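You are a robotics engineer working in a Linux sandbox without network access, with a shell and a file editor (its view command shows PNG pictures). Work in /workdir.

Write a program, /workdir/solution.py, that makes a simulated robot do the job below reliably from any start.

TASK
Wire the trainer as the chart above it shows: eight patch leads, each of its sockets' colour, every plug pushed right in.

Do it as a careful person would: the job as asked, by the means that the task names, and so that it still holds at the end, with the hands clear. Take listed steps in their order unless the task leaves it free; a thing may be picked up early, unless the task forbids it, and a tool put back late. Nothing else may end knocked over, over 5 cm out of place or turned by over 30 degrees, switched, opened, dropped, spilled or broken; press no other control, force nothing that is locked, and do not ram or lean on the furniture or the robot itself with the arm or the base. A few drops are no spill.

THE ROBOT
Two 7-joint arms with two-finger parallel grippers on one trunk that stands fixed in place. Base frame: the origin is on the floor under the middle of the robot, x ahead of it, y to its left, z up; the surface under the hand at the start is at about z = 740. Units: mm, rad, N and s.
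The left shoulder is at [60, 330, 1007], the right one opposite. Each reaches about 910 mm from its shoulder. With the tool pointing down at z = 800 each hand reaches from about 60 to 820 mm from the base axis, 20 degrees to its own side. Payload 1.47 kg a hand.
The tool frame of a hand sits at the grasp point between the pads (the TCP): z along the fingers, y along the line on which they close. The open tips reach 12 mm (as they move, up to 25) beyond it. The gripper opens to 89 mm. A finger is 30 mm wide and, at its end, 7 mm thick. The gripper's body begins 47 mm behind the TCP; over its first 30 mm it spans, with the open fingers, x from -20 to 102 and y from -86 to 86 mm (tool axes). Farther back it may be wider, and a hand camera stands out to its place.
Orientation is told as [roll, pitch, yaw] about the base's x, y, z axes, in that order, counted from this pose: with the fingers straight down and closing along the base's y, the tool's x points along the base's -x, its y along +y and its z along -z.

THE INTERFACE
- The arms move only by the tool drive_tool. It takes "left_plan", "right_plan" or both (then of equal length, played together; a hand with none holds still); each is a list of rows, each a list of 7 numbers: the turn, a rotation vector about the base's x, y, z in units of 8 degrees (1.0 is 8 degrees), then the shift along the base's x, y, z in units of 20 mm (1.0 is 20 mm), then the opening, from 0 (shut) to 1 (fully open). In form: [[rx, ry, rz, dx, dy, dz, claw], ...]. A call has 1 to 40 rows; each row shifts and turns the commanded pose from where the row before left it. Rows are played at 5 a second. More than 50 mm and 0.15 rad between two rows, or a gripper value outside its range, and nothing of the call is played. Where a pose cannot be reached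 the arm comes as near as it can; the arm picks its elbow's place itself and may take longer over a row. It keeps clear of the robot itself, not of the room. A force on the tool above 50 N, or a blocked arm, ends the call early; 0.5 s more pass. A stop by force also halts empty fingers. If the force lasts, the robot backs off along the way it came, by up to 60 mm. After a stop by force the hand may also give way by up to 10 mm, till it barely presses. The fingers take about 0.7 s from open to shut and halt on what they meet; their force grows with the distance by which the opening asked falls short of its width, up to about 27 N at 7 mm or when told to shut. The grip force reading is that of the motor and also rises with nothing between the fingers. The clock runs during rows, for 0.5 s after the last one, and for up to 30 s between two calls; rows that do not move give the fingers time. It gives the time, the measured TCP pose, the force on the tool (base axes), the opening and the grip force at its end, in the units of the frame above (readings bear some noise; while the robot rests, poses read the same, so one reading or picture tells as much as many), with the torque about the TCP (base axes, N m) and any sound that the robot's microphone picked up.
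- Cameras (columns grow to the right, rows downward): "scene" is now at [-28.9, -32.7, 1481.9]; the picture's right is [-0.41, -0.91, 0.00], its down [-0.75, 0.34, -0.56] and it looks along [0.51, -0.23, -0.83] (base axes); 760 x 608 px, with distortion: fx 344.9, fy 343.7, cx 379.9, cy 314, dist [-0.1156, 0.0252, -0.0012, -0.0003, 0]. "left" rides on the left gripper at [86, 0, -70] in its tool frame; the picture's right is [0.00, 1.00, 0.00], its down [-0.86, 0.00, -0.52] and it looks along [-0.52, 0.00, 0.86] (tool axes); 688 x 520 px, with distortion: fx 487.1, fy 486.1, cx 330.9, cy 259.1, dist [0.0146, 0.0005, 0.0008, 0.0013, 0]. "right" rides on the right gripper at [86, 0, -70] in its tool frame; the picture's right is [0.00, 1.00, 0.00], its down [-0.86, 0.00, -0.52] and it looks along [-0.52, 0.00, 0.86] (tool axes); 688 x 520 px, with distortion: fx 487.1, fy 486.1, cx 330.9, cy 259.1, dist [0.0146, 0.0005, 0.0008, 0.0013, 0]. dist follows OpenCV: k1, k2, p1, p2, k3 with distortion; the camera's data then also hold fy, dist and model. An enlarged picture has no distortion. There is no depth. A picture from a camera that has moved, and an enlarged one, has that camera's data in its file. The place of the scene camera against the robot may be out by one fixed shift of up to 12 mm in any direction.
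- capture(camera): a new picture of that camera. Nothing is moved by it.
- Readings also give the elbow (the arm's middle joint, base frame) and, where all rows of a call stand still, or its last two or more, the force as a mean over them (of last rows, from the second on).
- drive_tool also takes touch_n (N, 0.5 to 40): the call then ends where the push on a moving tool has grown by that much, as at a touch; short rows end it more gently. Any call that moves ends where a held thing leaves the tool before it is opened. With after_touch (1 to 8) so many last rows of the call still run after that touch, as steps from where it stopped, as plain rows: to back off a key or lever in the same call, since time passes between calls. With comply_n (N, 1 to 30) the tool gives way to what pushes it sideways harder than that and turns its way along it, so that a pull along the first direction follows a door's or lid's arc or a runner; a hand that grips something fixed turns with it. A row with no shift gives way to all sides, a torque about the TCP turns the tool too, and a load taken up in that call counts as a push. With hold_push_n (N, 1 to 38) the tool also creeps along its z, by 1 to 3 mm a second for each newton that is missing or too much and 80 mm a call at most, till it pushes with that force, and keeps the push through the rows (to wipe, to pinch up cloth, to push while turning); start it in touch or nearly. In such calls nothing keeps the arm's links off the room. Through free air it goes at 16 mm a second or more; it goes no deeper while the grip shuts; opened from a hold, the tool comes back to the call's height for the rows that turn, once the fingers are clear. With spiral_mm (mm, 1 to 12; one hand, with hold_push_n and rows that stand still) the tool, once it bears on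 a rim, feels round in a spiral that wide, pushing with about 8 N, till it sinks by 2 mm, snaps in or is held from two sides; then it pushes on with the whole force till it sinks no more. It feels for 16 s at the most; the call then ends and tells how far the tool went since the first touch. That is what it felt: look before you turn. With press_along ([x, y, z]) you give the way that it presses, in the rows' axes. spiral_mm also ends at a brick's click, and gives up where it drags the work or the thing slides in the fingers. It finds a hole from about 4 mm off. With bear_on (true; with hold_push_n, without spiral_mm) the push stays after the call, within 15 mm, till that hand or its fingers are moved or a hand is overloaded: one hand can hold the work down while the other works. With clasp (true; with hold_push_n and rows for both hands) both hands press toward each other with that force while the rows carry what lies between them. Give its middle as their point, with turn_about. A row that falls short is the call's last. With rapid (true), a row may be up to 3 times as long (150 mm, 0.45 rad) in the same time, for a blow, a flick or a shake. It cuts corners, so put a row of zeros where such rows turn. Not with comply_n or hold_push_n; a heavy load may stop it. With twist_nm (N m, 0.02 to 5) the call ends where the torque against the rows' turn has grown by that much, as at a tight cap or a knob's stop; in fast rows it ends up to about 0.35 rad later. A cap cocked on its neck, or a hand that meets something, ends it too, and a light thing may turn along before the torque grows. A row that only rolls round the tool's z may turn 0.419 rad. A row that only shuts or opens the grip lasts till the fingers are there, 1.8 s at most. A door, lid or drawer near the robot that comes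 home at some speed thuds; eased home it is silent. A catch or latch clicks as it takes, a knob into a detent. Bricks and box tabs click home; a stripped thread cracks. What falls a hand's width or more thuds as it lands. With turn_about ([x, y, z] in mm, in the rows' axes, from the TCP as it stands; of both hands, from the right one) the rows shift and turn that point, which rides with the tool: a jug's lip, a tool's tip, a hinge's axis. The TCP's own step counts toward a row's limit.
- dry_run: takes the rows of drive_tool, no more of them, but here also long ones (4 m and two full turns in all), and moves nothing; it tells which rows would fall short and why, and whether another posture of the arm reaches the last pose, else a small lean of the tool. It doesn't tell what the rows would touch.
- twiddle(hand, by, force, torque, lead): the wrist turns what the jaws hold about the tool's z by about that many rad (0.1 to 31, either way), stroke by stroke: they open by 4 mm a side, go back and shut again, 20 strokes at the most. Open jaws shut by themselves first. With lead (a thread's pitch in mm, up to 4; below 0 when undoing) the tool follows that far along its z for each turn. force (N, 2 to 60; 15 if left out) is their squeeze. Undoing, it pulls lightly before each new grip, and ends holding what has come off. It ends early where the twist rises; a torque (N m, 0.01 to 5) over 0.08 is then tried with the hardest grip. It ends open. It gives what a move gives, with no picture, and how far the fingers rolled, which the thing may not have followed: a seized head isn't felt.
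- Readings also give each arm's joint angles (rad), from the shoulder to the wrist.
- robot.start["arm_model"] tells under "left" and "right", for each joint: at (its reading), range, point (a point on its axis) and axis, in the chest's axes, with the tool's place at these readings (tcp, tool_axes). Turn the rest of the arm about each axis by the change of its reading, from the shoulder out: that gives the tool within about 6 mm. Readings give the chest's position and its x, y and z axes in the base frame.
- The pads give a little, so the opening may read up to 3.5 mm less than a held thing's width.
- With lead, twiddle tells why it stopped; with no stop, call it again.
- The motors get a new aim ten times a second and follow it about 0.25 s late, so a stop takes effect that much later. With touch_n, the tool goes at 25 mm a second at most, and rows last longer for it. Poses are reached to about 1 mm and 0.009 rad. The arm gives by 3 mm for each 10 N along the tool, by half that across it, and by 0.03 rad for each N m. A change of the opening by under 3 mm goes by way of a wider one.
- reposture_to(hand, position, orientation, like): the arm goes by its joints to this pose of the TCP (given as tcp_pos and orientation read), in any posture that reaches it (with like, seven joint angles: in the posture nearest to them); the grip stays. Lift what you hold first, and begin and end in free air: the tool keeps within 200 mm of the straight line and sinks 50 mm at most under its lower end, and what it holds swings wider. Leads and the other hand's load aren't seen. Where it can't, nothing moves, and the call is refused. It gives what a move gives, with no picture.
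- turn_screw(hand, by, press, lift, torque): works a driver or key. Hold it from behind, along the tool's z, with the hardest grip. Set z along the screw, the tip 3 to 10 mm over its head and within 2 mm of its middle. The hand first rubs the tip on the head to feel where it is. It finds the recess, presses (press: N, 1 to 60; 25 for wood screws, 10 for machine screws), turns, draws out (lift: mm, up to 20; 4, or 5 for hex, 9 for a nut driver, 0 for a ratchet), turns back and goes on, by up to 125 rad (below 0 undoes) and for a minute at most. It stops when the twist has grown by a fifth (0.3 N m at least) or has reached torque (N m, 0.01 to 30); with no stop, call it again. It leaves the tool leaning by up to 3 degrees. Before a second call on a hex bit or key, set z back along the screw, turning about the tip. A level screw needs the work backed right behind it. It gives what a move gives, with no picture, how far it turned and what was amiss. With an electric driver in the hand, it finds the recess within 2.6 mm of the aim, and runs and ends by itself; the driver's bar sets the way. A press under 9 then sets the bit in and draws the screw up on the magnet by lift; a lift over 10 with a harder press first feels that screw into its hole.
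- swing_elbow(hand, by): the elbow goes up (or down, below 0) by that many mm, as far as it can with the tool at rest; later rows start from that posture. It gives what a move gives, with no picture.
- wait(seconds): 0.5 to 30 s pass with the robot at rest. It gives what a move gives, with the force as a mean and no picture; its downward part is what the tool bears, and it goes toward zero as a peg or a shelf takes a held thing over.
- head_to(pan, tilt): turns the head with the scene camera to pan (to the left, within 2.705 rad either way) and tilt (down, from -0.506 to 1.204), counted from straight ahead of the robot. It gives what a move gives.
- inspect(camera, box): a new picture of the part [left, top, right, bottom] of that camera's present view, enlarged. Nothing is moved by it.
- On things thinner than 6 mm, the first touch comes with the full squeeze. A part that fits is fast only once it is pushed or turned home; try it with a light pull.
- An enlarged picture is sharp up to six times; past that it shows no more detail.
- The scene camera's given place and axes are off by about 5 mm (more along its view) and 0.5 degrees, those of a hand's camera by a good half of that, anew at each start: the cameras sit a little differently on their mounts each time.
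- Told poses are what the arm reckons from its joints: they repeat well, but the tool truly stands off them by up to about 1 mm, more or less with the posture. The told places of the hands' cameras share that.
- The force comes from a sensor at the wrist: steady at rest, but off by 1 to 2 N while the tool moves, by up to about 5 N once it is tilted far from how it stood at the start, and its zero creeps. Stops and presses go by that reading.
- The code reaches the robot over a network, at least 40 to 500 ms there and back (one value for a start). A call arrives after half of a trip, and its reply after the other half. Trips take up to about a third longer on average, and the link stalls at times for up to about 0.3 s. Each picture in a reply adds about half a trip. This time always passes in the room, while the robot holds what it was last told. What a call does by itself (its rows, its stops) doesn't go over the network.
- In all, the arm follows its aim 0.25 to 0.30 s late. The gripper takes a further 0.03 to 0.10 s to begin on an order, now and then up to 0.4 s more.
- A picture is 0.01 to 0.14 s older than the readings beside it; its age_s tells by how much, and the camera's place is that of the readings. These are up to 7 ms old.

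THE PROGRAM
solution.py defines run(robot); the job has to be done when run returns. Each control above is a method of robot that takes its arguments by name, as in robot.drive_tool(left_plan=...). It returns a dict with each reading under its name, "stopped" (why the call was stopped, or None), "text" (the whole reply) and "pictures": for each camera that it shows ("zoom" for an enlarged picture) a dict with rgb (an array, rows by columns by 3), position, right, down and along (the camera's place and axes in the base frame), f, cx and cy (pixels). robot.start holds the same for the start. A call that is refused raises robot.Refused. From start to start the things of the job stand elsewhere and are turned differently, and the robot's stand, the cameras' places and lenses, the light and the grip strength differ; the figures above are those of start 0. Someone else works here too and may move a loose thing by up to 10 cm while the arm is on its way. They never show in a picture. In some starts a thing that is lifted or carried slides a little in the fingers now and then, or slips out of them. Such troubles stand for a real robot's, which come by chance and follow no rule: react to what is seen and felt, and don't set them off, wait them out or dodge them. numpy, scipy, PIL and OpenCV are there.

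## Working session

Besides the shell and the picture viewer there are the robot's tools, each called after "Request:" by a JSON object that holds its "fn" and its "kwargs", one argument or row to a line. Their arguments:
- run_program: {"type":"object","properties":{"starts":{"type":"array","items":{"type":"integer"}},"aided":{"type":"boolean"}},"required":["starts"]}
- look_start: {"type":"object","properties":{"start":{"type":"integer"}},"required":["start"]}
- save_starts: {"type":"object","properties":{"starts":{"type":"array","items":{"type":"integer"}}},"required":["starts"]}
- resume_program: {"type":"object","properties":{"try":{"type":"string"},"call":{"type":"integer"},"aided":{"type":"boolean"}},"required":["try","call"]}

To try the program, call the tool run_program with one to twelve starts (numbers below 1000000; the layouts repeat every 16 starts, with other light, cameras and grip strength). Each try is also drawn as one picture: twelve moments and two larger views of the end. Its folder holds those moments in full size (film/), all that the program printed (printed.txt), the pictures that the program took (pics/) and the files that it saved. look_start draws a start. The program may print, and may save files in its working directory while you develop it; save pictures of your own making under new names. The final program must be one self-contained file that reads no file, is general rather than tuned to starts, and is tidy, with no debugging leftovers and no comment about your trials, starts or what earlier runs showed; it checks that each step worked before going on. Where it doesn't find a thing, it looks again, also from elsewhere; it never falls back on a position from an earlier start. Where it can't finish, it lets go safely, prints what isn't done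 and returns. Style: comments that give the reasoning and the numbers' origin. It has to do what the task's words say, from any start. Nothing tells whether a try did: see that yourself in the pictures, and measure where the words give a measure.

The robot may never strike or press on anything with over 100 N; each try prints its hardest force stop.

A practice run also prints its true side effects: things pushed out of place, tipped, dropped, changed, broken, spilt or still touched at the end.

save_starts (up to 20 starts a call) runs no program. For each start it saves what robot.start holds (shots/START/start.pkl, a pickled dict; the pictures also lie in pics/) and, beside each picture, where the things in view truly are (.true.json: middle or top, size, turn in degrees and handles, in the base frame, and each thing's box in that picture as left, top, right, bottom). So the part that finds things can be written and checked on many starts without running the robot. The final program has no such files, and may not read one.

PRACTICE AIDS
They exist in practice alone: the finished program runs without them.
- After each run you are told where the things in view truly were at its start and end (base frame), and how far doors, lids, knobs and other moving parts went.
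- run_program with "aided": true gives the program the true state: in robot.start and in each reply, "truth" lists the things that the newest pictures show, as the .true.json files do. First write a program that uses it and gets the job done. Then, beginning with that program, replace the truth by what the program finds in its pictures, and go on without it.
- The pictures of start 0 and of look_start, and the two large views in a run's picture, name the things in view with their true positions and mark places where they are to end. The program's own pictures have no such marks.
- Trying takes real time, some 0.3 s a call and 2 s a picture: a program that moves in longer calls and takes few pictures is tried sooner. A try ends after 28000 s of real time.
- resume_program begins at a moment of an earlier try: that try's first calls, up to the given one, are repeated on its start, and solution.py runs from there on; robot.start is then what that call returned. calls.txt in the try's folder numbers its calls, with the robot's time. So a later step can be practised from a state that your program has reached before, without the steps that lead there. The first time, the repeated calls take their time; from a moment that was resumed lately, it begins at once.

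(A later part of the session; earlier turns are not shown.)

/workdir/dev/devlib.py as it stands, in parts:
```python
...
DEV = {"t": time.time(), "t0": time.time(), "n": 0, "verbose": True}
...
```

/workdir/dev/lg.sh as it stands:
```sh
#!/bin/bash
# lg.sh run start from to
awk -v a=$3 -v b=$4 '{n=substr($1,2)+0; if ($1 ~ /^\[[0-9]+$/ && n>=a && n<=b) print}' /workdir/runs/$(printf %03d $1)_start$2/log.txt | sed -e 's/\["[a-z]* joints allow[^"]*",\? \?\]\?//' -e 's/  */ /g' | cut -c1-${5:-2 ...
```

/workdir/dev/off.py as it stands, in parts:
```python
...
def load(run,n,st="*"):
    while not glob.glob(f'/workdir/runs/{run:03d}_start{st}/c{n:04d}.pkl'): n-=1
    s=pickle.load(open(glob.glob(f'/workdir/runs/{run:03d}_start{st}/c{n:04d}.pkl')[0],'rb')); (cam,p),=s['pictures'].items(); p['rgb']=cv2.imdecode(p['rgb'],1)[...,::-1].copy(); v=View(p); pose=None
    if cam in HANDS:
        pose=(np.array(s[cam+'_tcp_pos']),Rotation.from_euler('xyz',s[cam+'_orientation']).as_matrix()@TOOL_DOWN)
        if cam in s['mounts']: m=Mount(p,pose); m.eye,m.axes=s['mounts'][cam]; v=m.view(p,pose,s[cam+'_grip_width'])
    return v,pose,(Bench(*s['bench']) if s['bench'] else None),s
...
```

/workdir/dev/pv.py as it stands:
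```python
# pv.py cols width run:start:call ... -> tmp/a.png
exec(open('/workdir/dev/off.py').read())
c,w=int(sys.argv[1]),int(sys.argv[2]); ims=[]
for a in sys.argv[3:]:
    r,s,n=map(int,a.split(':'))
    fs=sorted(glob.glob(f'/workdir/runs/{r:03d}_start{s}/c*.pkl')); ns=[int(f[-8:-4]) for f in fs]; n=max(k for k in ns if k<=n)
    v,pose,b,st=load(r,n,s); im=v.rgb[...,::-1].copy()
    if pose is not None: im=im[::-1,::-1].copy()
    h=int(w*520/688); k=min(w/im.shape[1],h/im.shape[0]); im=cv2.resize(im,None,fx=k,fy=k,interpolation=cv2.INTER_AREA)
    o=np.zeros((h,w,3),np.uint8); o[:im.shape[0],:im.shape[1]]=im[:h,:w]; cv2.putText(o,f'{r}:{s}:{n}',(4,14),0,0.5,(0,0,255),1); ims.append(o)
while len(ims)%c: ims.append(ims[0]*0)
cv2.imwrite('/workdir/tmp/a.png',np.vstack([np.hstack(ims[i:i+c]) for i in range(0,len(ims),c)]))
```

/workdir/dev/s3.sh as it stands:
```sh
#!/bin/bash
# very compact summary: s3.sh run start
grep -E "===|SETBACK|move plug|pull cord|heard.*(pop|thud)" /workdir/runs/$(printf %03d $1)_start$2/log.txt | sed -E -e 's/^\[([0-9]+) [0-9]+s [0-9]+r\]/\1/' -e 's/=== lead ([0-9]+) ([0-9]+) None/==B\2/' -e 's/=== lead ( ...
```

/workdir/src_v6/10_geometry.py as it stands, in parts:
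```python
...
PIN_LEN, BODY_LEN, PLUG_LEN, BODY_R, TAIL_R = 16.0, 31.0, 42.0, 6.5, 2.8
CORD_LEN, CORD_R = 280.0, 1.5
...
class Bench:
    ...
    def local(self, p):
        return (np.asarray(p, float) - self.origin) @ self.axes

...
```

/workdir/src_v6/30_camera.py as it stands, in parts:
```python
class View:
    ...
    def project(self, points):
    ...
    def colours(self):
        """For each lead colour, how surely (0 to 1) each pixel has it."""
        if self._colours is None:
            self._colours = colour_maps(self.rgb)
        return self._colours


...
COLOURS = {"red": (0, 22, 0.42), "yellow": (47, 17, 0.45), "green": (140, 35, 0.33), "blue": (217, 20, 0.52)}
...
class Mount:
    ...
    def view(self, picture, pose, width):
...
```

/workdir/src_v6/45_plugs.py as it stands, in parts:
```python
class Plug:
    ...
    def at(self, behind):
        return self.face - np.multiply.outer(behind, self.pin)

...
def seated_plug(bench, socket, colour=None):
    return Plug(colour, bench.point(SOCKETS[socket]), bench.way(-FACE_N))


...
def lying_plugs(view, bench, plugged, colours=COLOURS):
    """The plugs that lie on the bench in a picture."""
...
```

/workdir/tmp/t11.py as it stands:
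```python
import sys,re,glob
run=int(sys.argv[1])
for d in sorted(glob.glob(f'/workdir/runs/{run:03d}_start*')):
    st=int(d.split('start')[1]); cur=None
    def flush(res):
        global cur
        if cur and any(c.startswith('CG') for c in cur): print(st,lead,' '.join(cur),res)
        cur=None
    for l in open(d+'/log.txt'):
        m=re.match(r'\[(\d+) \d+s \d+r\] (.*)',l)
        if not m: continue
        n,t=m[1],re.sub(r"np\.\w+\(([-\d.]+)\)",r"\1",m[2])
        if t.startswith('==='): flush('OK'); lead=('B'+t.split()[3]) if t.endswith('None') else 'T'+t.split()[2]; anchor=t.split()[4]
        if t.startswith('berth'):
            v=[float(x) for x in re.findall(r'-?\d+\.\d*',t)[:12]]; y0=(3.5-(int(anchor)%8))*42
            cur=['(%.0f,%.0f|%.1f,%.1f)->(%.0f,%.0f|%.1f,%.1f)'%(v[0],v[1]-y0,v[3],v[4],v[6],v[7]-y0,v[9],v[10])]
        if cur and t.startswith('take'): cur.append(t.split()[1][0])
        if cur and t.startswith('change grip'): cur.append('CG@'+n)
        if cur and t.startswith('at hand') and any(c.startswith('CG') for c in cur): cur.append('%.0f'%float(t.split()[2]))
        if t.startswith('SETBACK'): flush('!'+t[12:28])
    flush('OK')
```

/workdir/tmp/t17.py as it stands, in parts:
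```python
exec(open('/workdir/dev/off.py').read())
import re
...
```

```bash
cd /workdir && dev/lg.sh 20 53 652 657 250 | cut -c1-200; python dev/pv.py 4 430 20:53:562 20:53:579 20:53:591 20:53:599 20:53:636 20:53:651 20:53:657 20:53:671 20:53:679 20:53:135 20:53:141 20:53:159
```

```text
[652 1149s 2368r] drive_tool left 1.2s 2.0r [359.6 262.2 769.2] F [ 0.3 -0.5 0.5] w 12.0 q [ 1.28 0.26 -0.83 2.5 -0.18 0.88 -0.56] 
[652 1150s 2368r] closed 19.0 12.0
[653 1150s 2371r] drive_tool left 1.0s 2.7r [360.3 261.8 793.5] F [ 0. -0.8 -0.1] w 12.0 q [ 1.3 0.16 -0.86 2.49 -0.26 0.97 -0.53] 
[654 1151s 2389r] drive_tool left 6.4s 18.5r [339.1 200.9 918.2] F [ 0.1 -0.6 -0.3] w 12.0 q [ 1.37 -0.15 -0.73 2.3 -0.32 1.45 -0.33] 
[654 1158s 2389r] swivel 0.1 0.0 [ 1.37 -0.15 -0.73 2.3 -0.32 1.45 -0.33] [ 1.79 -0.49 -1.47 2.09 0.04 1.1 -2.47]
[655 1158s 2400r] reposture_to left 3.3s 10.6r [482.8 160.5 978.8] F [-0.5 -0.5 -0.8] w 12.0 q [ 1.79 -0.51 -1.46 2.09 0.01 1.1 -2.44] ['heard: pop']
[656 1161s 2404r] drive_tool left 1.4s 3.8r [522.7 160. 949.9] F [-0.3 -0.2 -0.4] w 12.0 q [ 2.07 -0.56 -1.74 1.98 -0.04 1.07 -2.47] 
[657 1162s 2405r] gripped front -1.5 (20) rear 2.1 (0.042) aside -0.0
[657 1162s 2405r] rings [0, 1, 2, 8, 9] bench [-0.39 -2.31 0.91] hole [-0.03 0.03 -0.03]
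```

View /workdir/tmp/a.png

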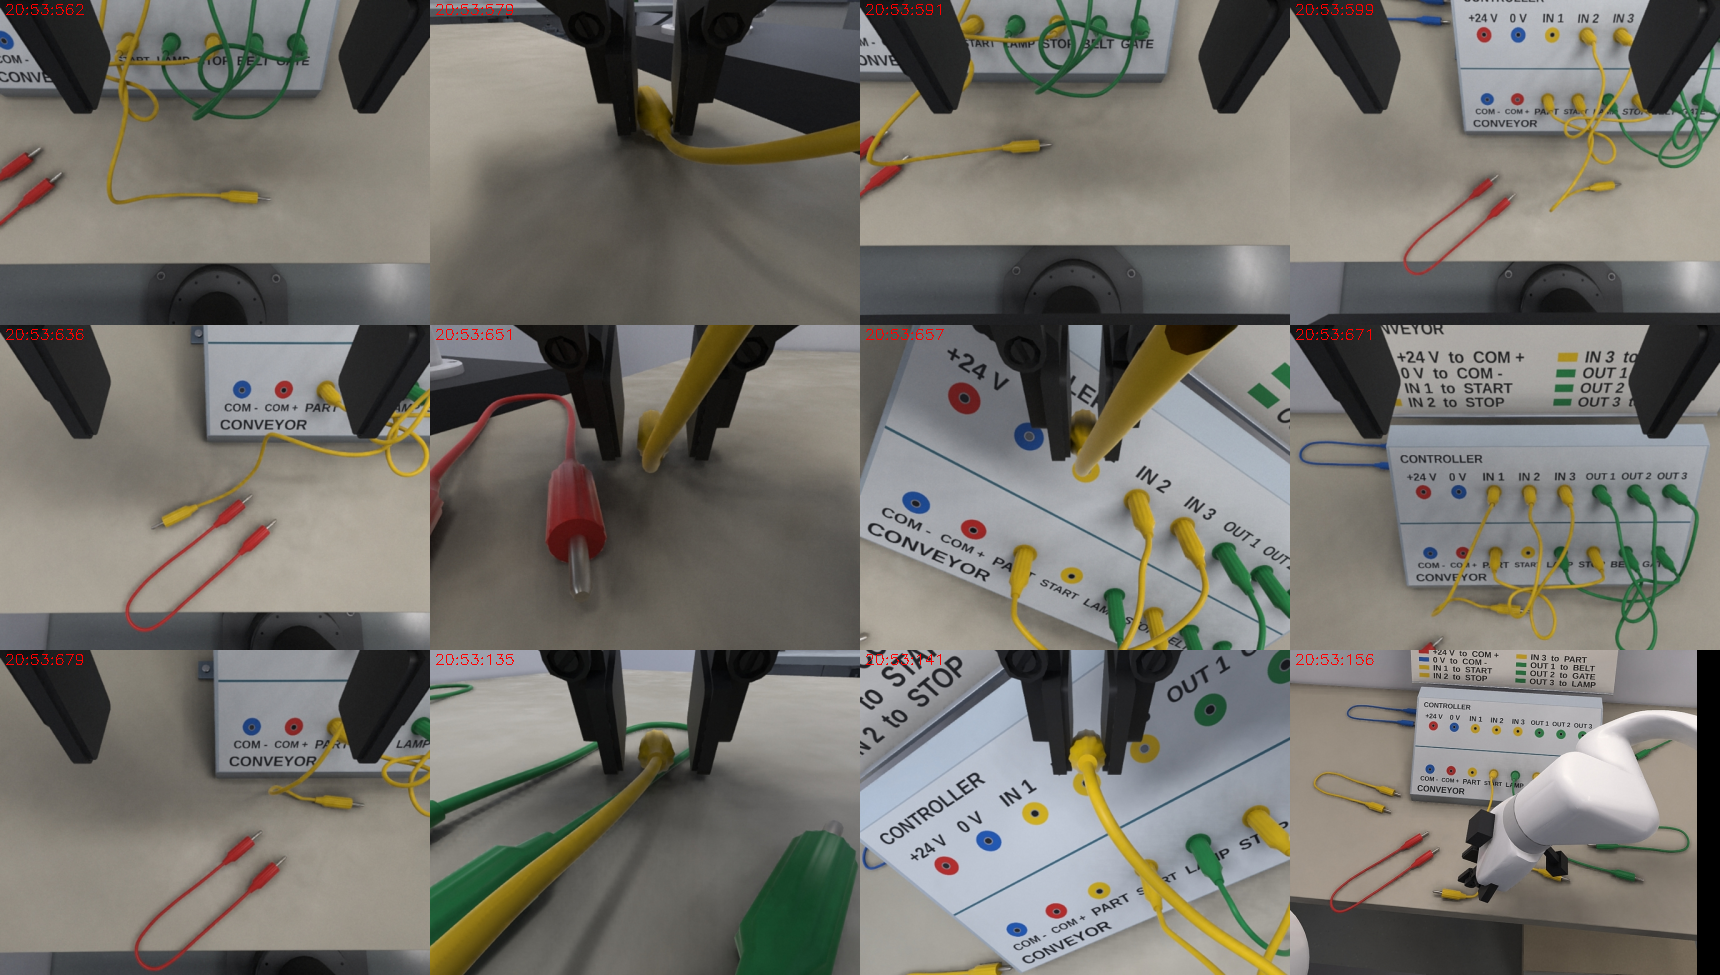

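```bash
cd /workdir && for s in 48 52 54 55 56 57 58 59; do echo "$s:$(dev/s3.sh 20 $s 90)"; done; grep -h "closed" runs/020_start*/log.txt | awk '{print $5}' | sort -n | uniq -c | tr '\n' ';'; python tmp/t11.py 20 | tail -45 | cut -c1-170
```

```text
48: B11@18 B12@57 B13@94 T3@126 B14@169 T5@199 B15@226 T6@257 T7@286 {294 pull cord green [-161 70 1]} {304 !! not taken} T7@307 B10@344 T4@400 T2@429 B9@470 {474 move plug red [-155 202 6 ]} {487 !! a lead had to be moved first} B9@488 B8@528 {532 move plug blue [115 202 6 ]} {541 !! the fingers didn't close on the blue lead alone} B8@544 {549 move plug blue [122 190 6 ]} {562 !! a lead had to be moved first} B8@563 T1@606 T0@640
52: B11@16 B12@54 B13@91 T3@126 B14@155 T5@189 B15@219 T6@254 T7@302 B10@349 T4@381 T2@411 B9@439 B8@474 T1@503 T0@532
54: B11@17 B12@55 {73 !! the right hand can't be turned with the lead in it} {73 !! the right hand can't lay its plug flat} B12@79 B13@118 T3@150 B14@179 T5@228 B15@257 T6@300 T7@328 B10@356 T4@390 T2@420 {428 pull cord yellow [-175 124 1]} {436 !! not taken} T2@439 B9@478 B8@515 {519 move plug blue [ 32 255 6 ]} {531 !! a lead had to be moved first} B8@532 T1@562 {570 pull cord blue [-166 269 1]} {579 !! not taken} T1@582 T0@620
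55: B11@15 B12@52 B13@91 T3@124 B14@160 T5@195 B15@225 {229 move plug green [ 134 -262 6 ]} {242 !! a lead had to be moved first} B15@243 T6@276 T7@306 B10@351 T4@386 T2@415 B9@451 B8@490 T1@532 {545 !! the blue plug isn't where it was} T1@546 T0@593
56: B11@16 B12@52 B13@89 T3@120 B14@175 T5@209 B15@238 T6@269 T7@298 B10@328 T4@358 T2@391 B9@426 B8@462 T1@492 {500 pull cord blue [-169 258 1]} {509 !! not taken} T1@512 T0@553
57: B11@16 B12@57 {73 !! the right hand can't be turned with the lead in it} {73 !! the right hand can't lay its plug flat} B12@79 B13@117 T3@158 B14@201 T5@232 B15@261 {265 move plug green [ 67 -284 6 ]} {278 !! a lead had to be moved first} B15@279 T6@309 T7@338 B10@367 T4@403 T2@433 B9@472 B8@513 T1@544 T0@598
58: B11@16 B12@51 B13@91 T3@123 B14@152 T5@186 B15@215 {219 move plug green [ 71 -267 6 ]} {232 !! a lead had to be moved first} B15@233 T6@267 T7@299 B10@335 T4@368 {394 !! the fingers didn't close on the yellow lead alone} T4@397 {414 !! the fingers didn't close on the yellow lead alone} T4@417 {445 !! the fingers didn't close on the yellow lead alone} T4@448 T2@483 B9@510 B8@546 {550 move plug blue [ 31 294 6 ]} {562 !! a lead had to be moved first} B8@563 T1@594 T0@624
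59: B11@16 B12@52 B13@95 T3@129 {138 pull cord yellow [-162 -221 1]} {146 !! not taken} T3@149 B14@199 T5@238 B15@267 T6@299 T7@329 B10@375 T4@412 T2@445 {474 !! the yellow plug keeps sliding from between the fingers} T2@477 B9@505 B8@541 T1@571 T0@600
      2 -12.0;      7 -2.0;     10 0.0;      1 6.9;      2 8.0;      1 9.3;      1 9.5;      1 11.4;      1 12.0;      1 12.3;      1 12.4;      2 12.5;      1 12.6;      1 12.7;      1 13.0;      2 13.4;      1 13.7;      1 13.9;      1 14.0;      1 14.1;      1 14.2;      2 14.3;      2 14.4;      1 14.5;    249 19.0;49 T4 (-183,202|0.0,1.0)->(-150,202|0.0,1.0) l CG@912 -3 OK
49 T2 (-177,-91|0.1,-1.0)->(-195,-187|-0.0,-1.0) l CG@951 1 OK
50 T5 (-162,-178|-0.0,-1.0)->(-161,-216|-0.3,-1.0) l CG@220 -3 !green plug slipp
50 T5 (-154,-139|-0.0,-1.0)->(-161,-171|-0.3,-1.0) l CG@312 -27 -0 !left hand fell s
50 T5 (-148,10|0.1,1.0)->(-176,171|-0.3,1.0) l CG@484 1 !pin didn't go in
50 T5 (-165,179|0.1,1.0)->(-176,156|-0.3,1.0) l CG@551 -3 !left hand fell s
50 T5 (-157,155|0.3,1.0)->(-201,166|-0.5,0.9) l CG@591 -7 -6 -6 !fingers didn't c
50 T6 (-167,-170|-0.1,-1.0)->(-186,166|-0.5,0.9) r CG@708 3 OK
50 T7 (-132,177|0.6,0.8)->(-150,217|-0.0,1.0) l CG@834 -6 -12 -13 -18 !green plug keeps
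50 T7 (-131,173|0.7,0.8)->(-161,171|-0.3,1.0) l CG@904 -3 !green plug sits 
50 T7 (-182,76|-0.6,0.8)->(-171,211|-0.5,0.9) l CG@969 -2 !fingers didn't c
50 T7 (-176,99|-0.6,0.8)->(-161,171|-0.3,1.0) l CG@1018 -8 -10 -10 OK
51 T3 (-224,-121|-0.5,-0.9)->(-195,-187|0.0,-1.0) r CG@162 0 OK
51 T5 (-107,-58|0.3,-1.0)->(-150,-202|0.0,-1.0) r CG@259 -32 -3 OK
51 T6 (-115,-131|-0.4,-0.9)->(-180,-187|0.0,-1.0) r CG@360 -6 -12 -7 !fingers came dow
51 T7 (-120,-210|-0.5,-0.9)->(-195,-187|0.0,-1.0) r CG@415 -1 OK
51 T4 (-165,188|-0.0,1.0)->(-186,166|-0.5,0.9) l CG@538 1 !fingers didn't c
51 T2 (-185,-100|-0.3,-0.9)->(-201,-166|-0.5,-0.9) l CG@627 -6 -3 OK
52 T6 (-104,-143|-0.0,-1.0)->(-150,-202|-0.0,-1.0) r CG@278 -5 OK
52 T7 (-181,53|0.2,1.0)->(-225,157|0.0,1.0) r CG@319 -7 -6 -8 OK
52 T0 (-168,148|0.0,1.0)->(-150,202|0.0,1.0) l CG@546 -15 -0 OK
53 T3 (-230,146|-0.0,1.0)->(-206,171|-0.3,1.0) r CG@174 -12 !pin didn't go in
53 T3 (-147,-185|0.2,-1.0)->(-225,-157|-0.0,-1.0) l CG@304 -1 OK
53 T2 (-185,-133|-0.1,-1.0)->(-216,-166|-0.5,-0.9) l CG@576 -2 !left hand was st
53 T2 (-144,-62|0.1,-1.0)->(-150,217|0.0,1.0) l CG@619 -6 -8 -2 !fingers didn't c
54 T2 (-208,102|-0.4,0.9)->(-206,171|-0.3,1.0) l CG@453 -4 OK
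54 T1 (-241,51|-0.7,0.7)->(-150,187|-0.0,1.0) l CG@596 -4 OK
55 T3 (-212,-198|-0.3,-0.9)->(-206,-186|-0.3,-1.0) r CG@139 1 OK
55 T7 (-203,-139|-0.2,-1.0)->(-195,-187|-0.0,-1.0) r CG@321 -8 -8 -6 OK
55 T2 (-226,-114|-0.3,-1.0)->(-195,-187|-0.0,-1.0) l CG@431 1 OK
55 T1 (-178,-80|-0.2,-1.0)->(-165,-187|-0.0,-1.0) l CG@568 -2 OK
56 T3 (-133,-127|0.0,-1.0)->(-165,-202|-0.0,-1.0) r CG@144 -7 -12 -8 OK
56 T2 (-189,-114|-0.2,-1.0)->(-216,-166|-0.5,-0.9) l CG@405 -0 OK
56 T1 (-246,66|-0.7,0.8)->(-150,187|0.0,1.0) l CG@529 -4 OK
57 T3 (-93,-101|0.4,-0.9)->(-150,-172|0.0,-1.0) r CG@177 -5 OK
57 T2 (-167,139|-0.2,1.0)->(-150,202|-0.0,1.0) l CG@448 -12 -0 OK
57 T1 (-129,109|-0.5,0.9)->(-150,202|-0.0,1.0) l CG@571 -5 -6 2 OK
57 T0 (-176,140|-0.1,1.0)->(-150,202|-0.0,1.0) l CG@616 -11 1 OK
58 T7 (-204,-144|-0.2,-1.0)->(-195,-187|0.0,-1.0) r CG@314 -1 OK
58 T4 (-205,-126|-0.1,-1.0)->(-165,202|-0.0,1.0) l CG@383 -2 -13 4 !fingers didn't c
58 T4 (-160,200|0.2,1.0)->(-225,157|-0.0,1.0) l CG@431 -14 -8 -8 3 !fingers didn't c
58 T4 (-232,138|-0.4,0.9)->(-186,181|-0.5,0.9) l CG@462 -8 OK
59 T3 (-252,-54|-0.5,-0.8)->(-150,-157|-0.0,-1.0) r CG@163 -3 OK
59 T7 (-185,-143|-0.2,-1.0)->(-195,-187|-0.0,-1.0) r CG@345 -6 -6 -4 OK
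59 T2 (-184,140|-0.1,1.0)->(-195,187|0.0,1.0) l CG@461 -12 -9 -10 14 !yellow plug keep
```

```bash
cd /workdir && cat dev/off.py dev/devlib.py && sed -n 1,60p src/40_trainer.py && sed -n 1,75p src/30_camera.py && df -h /workdir | tail -1 && du -sh runs
```

```text
import glob,sys,os
for _f in sorted(glob.glob('/workdir/src/*.py')): exec(compile(open(_f).read(),_f,'exec'))
exec(open('/workdir/dev/devlib.py').read())
def load(run,n,st="*"):
    while not glob.glob(f'/workdir/runs/{run:03d}_start{st}/c{n:04d}.pkl'): n-=1
    s=pickle.load(open(glob.glob(f'/workdir/runs/{run:03d}_start{st}/c{n:04d}.pkl')[0],'rb')); (cam,p),=s['pictures'].items(); p['rgb']=cv2.imdecode(p['rgb'],1)[...,::-1].copy(); v=View(p); pose=None
    if cam in HANDS:
        pose=(np.array(s[cam+'_tcp_pos']),Rotation.from_euler('xyz',s[cam+'_orientation']).as_matrix()@TOOL_DOWN)
        if cam in s['mounts']: m=Mount(p,pose); m.eye,m.axes=s['mounts'][cam]; v=m.view(p,pose,s[cam+'_grip_width'])
    return v,pose,(Bench(*s['bench']) if s['bench'] else None),s
def start(s): return pickle.load(open(f'/workdir/shots/{s}/start.pkl','rb'))
DEV['file']='/dev/stdout'

cols=[{'r':'red','b':'blue','y':'yellow','g':'green'}[k] for k in 'rbyyygggbryygygg']
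def draw(v,plugs,mask=None,k=1):
    im=v.rgb[...,::-1].copy()
    if mask is not None: im[mask>0]=im[mask>0]//2
    im=cv2.resize(im,None,fx=k,fy=k,interpolation=cv2.INTER_CUBIC)
    P=lambda p:((v.project(p)+0.5)*k-0.5)
    for p in plugs:
        cv2.polylines(im,[(cv2.convexHull(P(p.rims()).astype(np.float32))*16).astype(np.int32)],True,(255,0,255),1,cv2.LINE_AA,4)
        a,b=P(p.at(np.array([0,-16.]))).astype(int); cv2.line(im,tuple(a),tuple(b),(255,255,0),1); cv2.putText(im,'%.2f'%p.outline,tuple(b),0,0.4,(0,0,0),1)
    return im
import time, pickle
np.set_printoptions(precision=2, suppress=True, linewidth=170)
DEV = {"t": time.time(), "t0": time.time(), "n": 0, "verbose": True}
def DEV_log(*a):
    with open(DEV.get("file", "log.txt"), "a") as f: print(f"[{DEV['n']} {DEV.get('clock', 0):.0f}s {time.time()-DEV['t0']:.0f}r]", *a, file=f)
def DEV_call(rig, name, args, reply):
    DEV["n"] += 1; DEV["name"]=name; t = time.time(); c = rig.now.get("clock", 0)
    if reply.get("pictures"):
        keep = {k: v for k, v in rig.now.items() if k not in ("pictures", "arm_model", "text")}
        keep["pictures"] = {k: {**p, "rgb": cv2.imencode(".jpg", p["rgb"][..., ::-1], [1, 97, cv2.IMWRITE_JPEG_SAMPLING_FACTOR, cv2.IMWRITE_JPEG_SAMPLING_FACTOR_444])[1]} for k, p in reply["pictures"].items()}
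        keep["mounts"] = {h: (m.eye, m.axes) for h, m in getattr(rig, "mounts", {}).items()}
        b = getattr(rig, "bench", None); keep["bench"] = b and (b.origin, b.yaw)
        pickle.dump(keep, open(f"c{DEV['n']:04d}.pkl", "wb"))
    if DEV["verbose"] or reply.get("stopped"):
        h = args.get("hand") or ("left" if "left_plan" in args else "right" if "right_plan" in args else None)
        if h: DEV_log("   ", name, h, f"{c-DEV.get('clock',0):.1f}s {t-DEV['t']:.1f}r", rig.pose(h)[0], "F", rig.force(h), "w", rig.width(h), "q", rig.joints(h), (reply.get("stopped") or "").replace("the force on the tool changed by as much as was asked; the commanded pose now lies on the row's line, as far along as the tool got","TOUCH")[:300],
            [l for l in reply.get("text","").splitlines() if not l.startswith(("left_","right_","chest","head ","clock","truth","stopped"))] or "")
    DEV["t"] = t; DEV["clock"] = c
def DEV_err(rig,hand):
    p,a=rig.pose(hand); q,b=rig.aim[hand]
    with open("err.txt","a") as f: print(DEV['n'],DEV['name'],*(p-q).round(2),round(np.degrees(angle_between(a,b)),2),round(float(np.linalg.norm(rig.force(hand))),1),int(bool(rig.now.get("stopped"))),file=f)
def DEV_shot(job):
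    rig=job.rig
    if "box" not in DEV:
        v=View(rig.picture("scene")); uv=v.project(job.bench.point([[x,y,z] for x,z in ((-260,0),(70,180)) for y in (-330,330)]))
        DEV["box"]=[*np.maximum(uv.min(0),0),*np.minimum(uv.max(0),v.size)]
    rig.zoom(DEV["box"]); DEV_log("shot")
def DEV_truth(job,way):
    if "truth" not in job.rig.robot.start or not DEV.get("truth"): return
    r=job.rig.robot.capture(camera=way.hand); hole=job.bench.point(SOCKETS[way.socket])
    t=[x for x in r.get("truth",[]) if x["name"].endswith("plug") and np.linalg.norm(np.array(x["centre"])-hole)<30]
    DEV_log("truth",way.socket,[(x["centre"],x.get("foot_top_z"),x.get("tilt")) for x in t])
def round_blobs(view):
    """Pixel centres of the filled round patches of any lead colour."""
    found = []
    for chance in view.colours().values():
        for outline in cv2.findContours((chance > 0.5).astype(np.uint8), cv2.RETR_EXTERNAL, cv2.CHAIN_APPROX_NONE)[0]:
            if len(outline) >= 10:
                centre, (a, b), _ = cv2.fitEllipse(outline)
                if a * b > 8 and min(a, b) > 0.5 * max(a, b) \
                        and abs(cv2.contourArea(outline) / (np.pi * a * b / 4) - 1) < 0.12:
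                    found.append(centre)
    return np.array(found).reshape(-1, 2)


def find_trainer(view, bench_z):
    """The bench frame from the grid of sockets in a wide picture, or None."""
    blobs = round_blobs(view)
    if len(blobs) < 12:
        return None
    # Every blob is tried as every socket, at each turn of the trainer.
    best = (0, None, None)
    for yaw in np.radians(np.arange(-45, 46, 3)):
        grid = Bench(np.zeros(3), yaw).point(SOCKETS)
        origins = np.vstack([view.on_plane(blobs, (bench_z + g[2]) * UP) - g for g in grid])
        gaps = np.linalg.norm(view.project(origins[:, None] + grid)[:, :, None] - blobs, axis=3).min(2)
        gaps *= np.linalg.norm(origins - view.eye, axis=1)[:, None] / view.K[0, 0]
        score = np.clip(15 - gaps, 0, None).sum(1)
        if score.max() > best[0]:
            best = (score.max(), origins[score.argmax()], yaw)
    if best[1] is None:
        return None
    x = np.r_[best[1], best[2]]
    for limit in (15, 6):
        gaps = np.linalg.norm(view.project(Bench(x[:3], x[3]).point(SOCKETS))[:, None] - blobs, axis=2)
        seen = gaps.min(1) * np.linalg.norm(x[:3] - view.eye) / view.K[0, 0] < limit
        # With an end column unseen the grid could as well lie one pitch further on.
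        if seen.sum() < 12 or not seen[[0, 8]].any() or not seen[[7, 15]].any():
            return None
        match = blobs[gaps.argmin(1)[seen]]
        x = least_squares(lambda x: (view.project(Bench(x[:3], x[3]).point(SOCKETS[seen])) - match).ravel(),
                          x, loss="soft_l1", x_scale=[1, 1, 1, 0.01]).x
    return Bench(x[:3], x[3])


def socket_colours(view, bench):
    """The colour of each socket's ring, None where it is hidden."""
    t = np.linspace(0, 2 * np.pi, 16, endpoint=False)[:, None]
    rings = bench.point(SOCKETS[:, None] + 5.8 * (np.cos(t) * FACE_UP + np.sin(t) * [0, 1, 0]))
    share = np.array([view.sample(chance, rings).mean(1) for chance in view.colours().values()])
    return [list(COLOURS)[s.argmax()] if s.max() > 0.55 else None for s in share.T]


def face_patch(view, bench, image, centre, half, step):
    """A square of the trainer's face, seen straight on: rows go up the slope, columns to the left."""
    t = np.arange(-half, half + step / 2, step)
    return view.sample(image, bench.point(centre + t[:, None, None] * FACE_UP + t[None, :, None] * [0, 1, 0])), t


def find_ring(view, bench, socket, colour, reach=9.0):
    """Where a socket's ring lies on the face as this picture shows it (bench frame), or None.
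    A lead or a finger may cover up to about a third of its rim."""
class View:
    """One picture with its camera's place, for going between pixels and the base frame."""

    def __init__(self, picture):
        self.rgb = np.asarray(picture["rgb"], np.uint8)
        self.eye = np.array(picture["position"], float)
        self.axes = np.column_stack([picture["right"], picture["down"], picture["along"]]).astype(float)
        self.K = np.array([[picture["f"], 0, picture["cx"]],
                           [0, picture.get("fy", picture["f"]), picture["cy"]], [0, 0, 1.0]])
        self.dist = np.array(picture.get("dist", np.zeros(5)), float)
        self.size = np.array(self.rgb.shape[1::-1])
        self.fingers = []       # corners of the solids of the camera's own gripper
        self._colours = None

    def project(self, points):
        p = (np.asarray(points, float) - self.eye) @ self.axes
        n = p[..., :2] / np.maximum(p[..., 2:], 1e-3)
        r2 = np.minimum((n ** 2).sum(-1, keepdims=True), 3.0)
        k1, k2, p1, p2, k3 = self.dist
        x, y = n[..., :1], n[..., 1:]
        n = n * (1 + r2 * (k1 + r2 * (k2 + r2 * k3))) + (r2 < 3.0) * np.concatenate(
            [2 * p1 * x * y + p2 * (r2 + 2 * x * x), p1 * (r2 + 2 * y * y) + 2 * p2 * x * y], -1)
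        return np.clip(n * np.diag(self.K)[:2] + self.K[:2, 2], -1e4, 1e4)

    def shows(self, points, margin=0):
        uv = self.project(points)
        return ((uv >= margin) & (uv <= self.size - 1 - margin)).all(-1)

    def rays(self, pixels):
        n = cv2.undistortPoints(np.asarray(pixels, float).reshape(-1, 1, 2), self.K, self.dist)[:, 0]
        return unit(np.column_stack([n, np.ones(len(n))]) @ self.axes.T)

    def on_plane(self, pixels, point, normal=UP):
        d = self.rays(pixels)
        return self.eye + d * (((point - self.eye) @ normal) / (d @ normal))[:, None]

    def sample(self, image, points):
        """Values of an image at the pixels of base-frame points (a x b x 3); 0 outside it."""
        uv = self.project(points).astype(np.float32)
        return cv2.remap(image, uv[..., 0], uv[..., 1], cv2.INTER_LINEAR)

    def colours(self):
        """For each lead colour, how surely (0 to 1) each pixel has it."""
        if self._colours is None:
            self._colours = colour_maps(self.rgb)
        return self._colours


# Hue (degrees), hue tolerance and least saturation of each colour. Bench, walls and the trainer's
# case stay under these saturations once the picture's colour cast is taken out.
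COLOURS = {"red": (0, 22, 0.42), "yellow": (47, 17, 0.45), "green": (140, 35, 0.33), "blue": (217, 20, 0.52)}


def colour_maps(rgb, dark=0.09):
    image = cv2.GaussianBlur(rgb.astype(np.float32), (0, 0), 0.7)
    few = image[::6, ::6].reshape(-1, 3)
    few = few[(few.min(1) > 0.55 * few.max(1)) & (few.max(1) > 50)]
    if len(few) > 100:
        grey = np.median(few / few.mean(1, keepdims=True), axis=0)
        image = image / grey.astype(np.float32) ** 0.7
    hue, sat, val = cv2.split(cv2.cvtColor(image / 255, cv2.COLOR_RGB2HSV))
    lit = np.clip((val - dark) / 0.05, 0, 1)
    return {name: (np.clip((tol - np.abs((hue - h + 180) % 360 - 180)) / 8 + 0.5, 0, 1)
                   * np.clip((sat - s) / 0.24 + 0.5, 0, 1) * lit).astype(np.float32)
            for name, (h, tol, s) in COLOURS.items()}


class Mount:
    """The true place of a hand camera on its gripper. The told one is out by a few mm, which is
    more than a socket allows; the open fingers, whose place is known, show by how much."""

    def __init__(self, picture, pose):
        view = View(picture)
        self.eye, self.axes = (view.eye - pose[0]) @ pose[1], pose[1].T @ view.axes
        self.known = False
/dev/vda        252G  9.3G   72G  12% /
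7.6G	runs
```

```bash
cd /workdir && sed -n 1,115p src/10_geometry.py
```

```text
import copy
import itertools
from collections import namedtuple

import numpy as np
import cv2
from scipy import ndimage
from scipy.optimize import least_squares, linear_sum_assignment
from scipy.spatial.transform import Rotation

UP = np.array([0.0, 0.0, 1.0])
TOOL_DOWN = np.diag([-1.0, 1.0, -1.0])   # tool axes (columns) at roll = pitch = yaw = 0
HANDS = ("left", "right")
OTHER, SIDE = {"left": "right", "right": "left"}, {"left": 1, "right": -1}
BENCH_Z = 740.0                          # from the task: where to begin seeking the trainer

# The trainer and its bench, measured from camera pictures (mm). The bench frame has its origin
# on the bench under the middle of the sloping face, x toward the wall, y to the left, z up.
PITCH, ROW_GAP, RING_R = 42.0, 84.0, 9.0
FACE_Z = 90.0                            # height of the face's middle
FACE_N = np.array([-1.0, 0.0, 1.0]) / np.sqrt(2)     # the face slopes at 45 degrees
FACE_UP = np.array([1.0, 0.0, 1.0]) / np.sqrt(2)
BOX_FRONT, BOX_BACK, BOX_SIDE, BOX_TOP = -68.0, 120.0, 184.0, 159.0
BENCH_FRONT, BENCH_BACK, BENCH_SIDE = -255.0, 240.0, 728.0
# The chart is a board behind the trainer that leans back by 22 degrees.
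CHART_FOOT, CHART_UP, CHART_SIDE = np.array([121.0, 0.0, 150.0]), np.array([0.375, 0.0, 0.927]), 210.0
# Sockets 0-7 are the upper row and 8-15 the lower one, each from left to right.
SOCKETS = np.array([FACE_Z * UP + row * ROW_GAP * FACE_UP + [0, (3.5 - i) * PITCH, 0]
                    for row in (0.5, -0.5) for i in range(8)])

# A plug, along its axis from the front face of its body (mm), measured from close pictures.
PIN_LEN, BODY_LEN, PLUG_LEN, BODY_R, TAIL_R = 16.0, 31.0, 42.0, 6.5, 2.8
CORD_LEN, CORD_R = 280.0, 1.5
AROUND = 65                              # how far about a lying plug other leads are noted

# The lower corner of a nearly shut finger pad on the camera's side, in the tool frame.
PAD_CORNER = np.array([15.0, 0.0, 25.0])
FULL_OPEN = 89.0


def unit(v):
    v = np.asarray(v, float)
    return v / np.linalg.norm(v, axis=-1, keepdims=True)


def turn(axis, degrees):
    return Rotation.from_rotvec(unit(axis) * np.radians(degrees)).as_matrix()


def angle_between(Ra, Rb):
    return Rotation.from_matrix(Ra @ Rb.T).magnitude()


def hold_frame(pin, back, slant):
    """Tool axes that hold a plug pointing along `pin`, with the hand on the side `back` of it
    and `slant` degrees between pin and fingers. The camera is then behind the plug."""
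    pin = unit(pin)
    back = unit(back - pin * (back @ pin))
    c, s = np.cos(np.radians(slant)), np.sin(np.radians(slant))
    z, x = c * pin - s * back, -s * pin - c * back
    return np.column_stack([x, np.cross(z, x), z])


def line_of_poses(a, b, step=15.0, step_rad=0.08):
    """Evenly spaced poses (position, axes) after a, up to and including b."""
    rv = Rotation.from_matrix(b[1] @ a[1].T).as_rotvec()
    n = max(1, int(np.ceil(max(np.linalg.norm(b[0] - a[0]) / step, np.linalg.norm(rv) / step_rad))))
    return [(a[0] + (b[0] - a[0]) * k / n, Rotation.from_rotvec(rv * k / n).as_matrix() @ a[1])
            for k in range(1, n + 1)]


def eased(path):
    """The poses of successive rows, each step spread over one second, and that twice. A hanging lead
    is a pendulum with a period of about a second, which such a move leaves at rest.
    The path may turn about one axis only."""
    steps = np.array([[*(b[0] - a[0]), *Rotation.from_matrix(b[1] @ a[1].T).as_rotvec()] for a, b in zip(path, path[1:])])
    second = np.ones(5) / 5
    sums = np.cumsum([np.convolve(np.convolve(s, second), second) for s in steps.T], axis=1).T
    return path[:1] + [(path[0][0] + s[:3], Rotation.from_rotvec(s[3:]).as_matrix() @ path[0][1]) for s in sums]


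class Bench:
    """Where the bench frame lies in the robot's base frame."""

    def __init__(self, origin, yaw):
        self.origin, self.yaw = np.array(origin, float), float(yaw)
        self.axes = turn(UP, np.degrees(yaw))

    def point(self, p):
        return self.origin + np.asarray(p, float) @ self.axes.T

    def way(self, d):
        return np.asarray(d, float) @ self.axes.T

    def local(self, p):
        return (np.asarray(p, float) - self.origin) @ self.axes

    @staticmethod
    def trainer_gap(q):
        """Distance of bench-frame points from the trainer's case (negative inside)."""
        over_face = (q - FACE_Z * UP) @ FACE_N
        profile = np.maximum.reduce([over_face, BOX_FRONT - q[..., 0], q[..., 0] - BOX_BACK,
                                     q[..., 2] - BOX_TOP])
        side = np.abs(q[..., 1]) - BOX_SIDE
        return np.where((profile > 0) & (side > 0), np.hypot(profile, side), np.maximum(profile, side))

    def gap(self, p):
        """Distance of base-frame points from bench top, trainer, chart, back wall and left wall."""
        q = self.local(p)
        before, under = (q - CHART_FOOT) @ np.cross(CHART_UP, [0, 1, 0]), CHART_FOOT[2] - q[..., 2]
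        chart = np.linalg.norm(np.maximum([before, under, np.abs(q[..., 1]) - CHART_SIDE], 0), axis=0)
        return np.minimum.reduce([q[..., 2], BENCH_BACK - 10 - q[..., 0], BENCH_SIDE - q[..., 1],
                                  self.trainer_gap(q), chart - 10])
```

```bash
cd /workdir && cat > tmp/trace.py <<'EOF'
def cord_misfits(view, plug, others):
    """For each of the other plugs, how badly the picture fits with a cord from this plug's tail to theirs.

    The best track is sought in steps of 4 mm, over pixels and 32 headings. A step costs for each pixel of it
    that lacks the colour, less so where another lead may cover it, and for a sharp bend: that is what it
    would take to get on to another cord where two cross."""
    own, every = view.colours()[plug.colour], np.max(list(view.colours().values()), axis=0)
    miss = np.pad(1 - np.maximum(np.minimum(1.3 * own, 1), 0.75 * cv2.dilate(every - own, np.ones((3, 3)))), 12, constant_values=1)
    cells = np.argwhere(cv2.erode(miss, np.ones((5, 5))) < 0.6)
    index = np.full(miss.shape, len(cells))
    index[tuple(cells.T)] = np.arange(len(cells))
    step = min(4 * view.K[0, 0] / ((plug.face - view.eye) @ view.axes[:, 2]), 9)
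    angles = np.arange(32) * np.pi / 16
    back = [cells - np.rint(share * step * np.column_stack([np.sin(angles), np.cos(angles)])).astype(int)[:, None] for share in (0, 0.5, 1)]
    toll, before = sum(miss[b[..., 0], b[..., 1]] for b in back[:2]), index[back[2][..., 0], back[2][..., 1]]

    def at_tail(plug, outward):
        tail, cone = view.project(plug.at(np.array([PLUG_LEN, PLUG_LEN - 4])))
        way = (tail - cone) * outward / step
        turned = np.linalg.norm(way) - np.column_stack([np.cos(angles), np.sin(angles)]) @ way
        return 6 * turned[:, None] + (np.linalg.norm(cells - 12 - tail[::-1], axis=1) / step) ** 2 * 1.5

    costs, best = at_tail(plug, 1), np.full((32, len(cells)), np.inf)
    hist=[]
    for count in range(int(CORD_LEN * 1.15 / 4)):
        bent = np.min([np.roll(costs, k, 0) + c for k, c in zip(range(-4, 5), (4, 2.2, 0.9, 0.15, 0, 0.15, 0.9, 2.2, 4))], axis=0)
        hist.append((costs,bent))
        costs = toll + np.take_along_axis(np.pad(bent, ((0, 0), (0, 1)), constant_values=np.inf), before, 1)
        if count * 4 > CORD_LEN / 2:
            best = np.minimum(best, costs)
    out=np.array([(best + at_tail(other, -1)).min(initial=99) for other in others])
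    tracks=[]
    for other in others:
        T=best + at_tail(other, -1); h,c=np.unravel_index(T.argmin(),T.shape); n=min(range(36,len(hist)),key=lambda n:hist[n][0][h,c]); tr=[]
        while n>0 and c<len(cells):
            tr.append(cells[c][::-1]-12); c=before[h,c]; n-=1
            if c>=len(cells): break
            h=min(((h-k)%32 for k in range(-4,5)),key=lambda j:hist[n][0][j,c]+(0,0.15,0.9,2.2,4)[min((h-j)%32,(j-h)%32)])
        tracks.append(np.array(tr))
    DEV['tracks']=tracks
    return out
EOF
cat > tmp/t21.py <<'EOF'
exec(open('/workdir/dev/off.py').read()); exec(open('/workdir/tmp/trace.py').read())
ims=[]
for a in sys.argv[1:]:
    r,s,n,col,so=a.split(':'); col={c[0]:c for c in COLOURS}[col]; so=[int(x) for x in so.split(',')]
    v,pose,b,st=load(int(r),int(n),s); ps=[p for p in lying_plugs(v,b,so,[col]) if p.outline>0.5 and b.local(p.face)[0]<-80]
    im=v.rgb[...,::-1].copy()
    for k in so:
        t=time.time(); m=cord_misfits(v,seated_plug(b,k,col),ps)
        print(a,k,[(tuple(b.local(p.face)[:2].round().astype(int).tolist()),round(x,1),len(tr)*4) for p,x,tr in zip(ps,m.tolist(),DEV['tracks'])],'%.1fs'%(time.time()-t))
        if len(ps) and len(DEV['tracks'][m.argmin()]): cv2.polylines(im,[DEV['tracks'][m.argmin()].astype(np.int32)],False,[(255,0,255),(255,0,0),(0,0,0)][so.index(k)],1)
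    ims.append(im[::-1,::-1][:420].copy())
while len(ims)%3: ims.append(ims[0]*0)
cv2.imwrite('/workdir/tmp/a.png',np.vstack([np.hstack(ims[i:i+3]) for i in range(0,len(ims),3)]))
EOF
python tmp/t21.py 20:49:708:g:12,5 20:49:133:y:11,13 20:50:282:g:12,14 20:49:351:g:12 20:49:173:y:11,13 20:50:262:g:12,14
```

```text
20:49:708:g:12,5 12 [((-171, -213), 97.9, 244), ((-155, -128), 38.6, 256)] 5.1s
20:49:708:g:12,5 5 [((-171, -213), 99.0, 208), ((-155, -128), 99.0, 316)] 4.2s
20:49:133:y:11,13 11 [((-176, -198), 9.3, 316), ((-155, -130), 4.6, 276)] 4.5s
20:49:133:y:11,13 13 [((-176, -198), 2.2, 276), ((-155, -130), 2.3, 212)] 4.7s
20:50:282:g:12,14 12 [((-152, -164), 2.8, 244)] 4.8s
20:50:282:g:12,14 14 [((-152, -164), 99.0, 316)] 4.7s
20:49:351:g:12 12 [((-155, -129), 7.4, 316)] 3.5s
20:49:173:y:11,13 11 [((-228, -124), 4.6, 288), ((-210, -118), 3.6, 268)] 5.6s
20:49:173:y:11,13 13 [((-228, -124), 2.4, 292), ((-210, -118), 2.3, 268)] 5.3s
20:50:262:g:12,14 12 [((-202, -188), 2.9, 300)] 3.0s
20:50:262:g:12,14 14 [((-202, -188), 99.0, 316)] 3.2s
```

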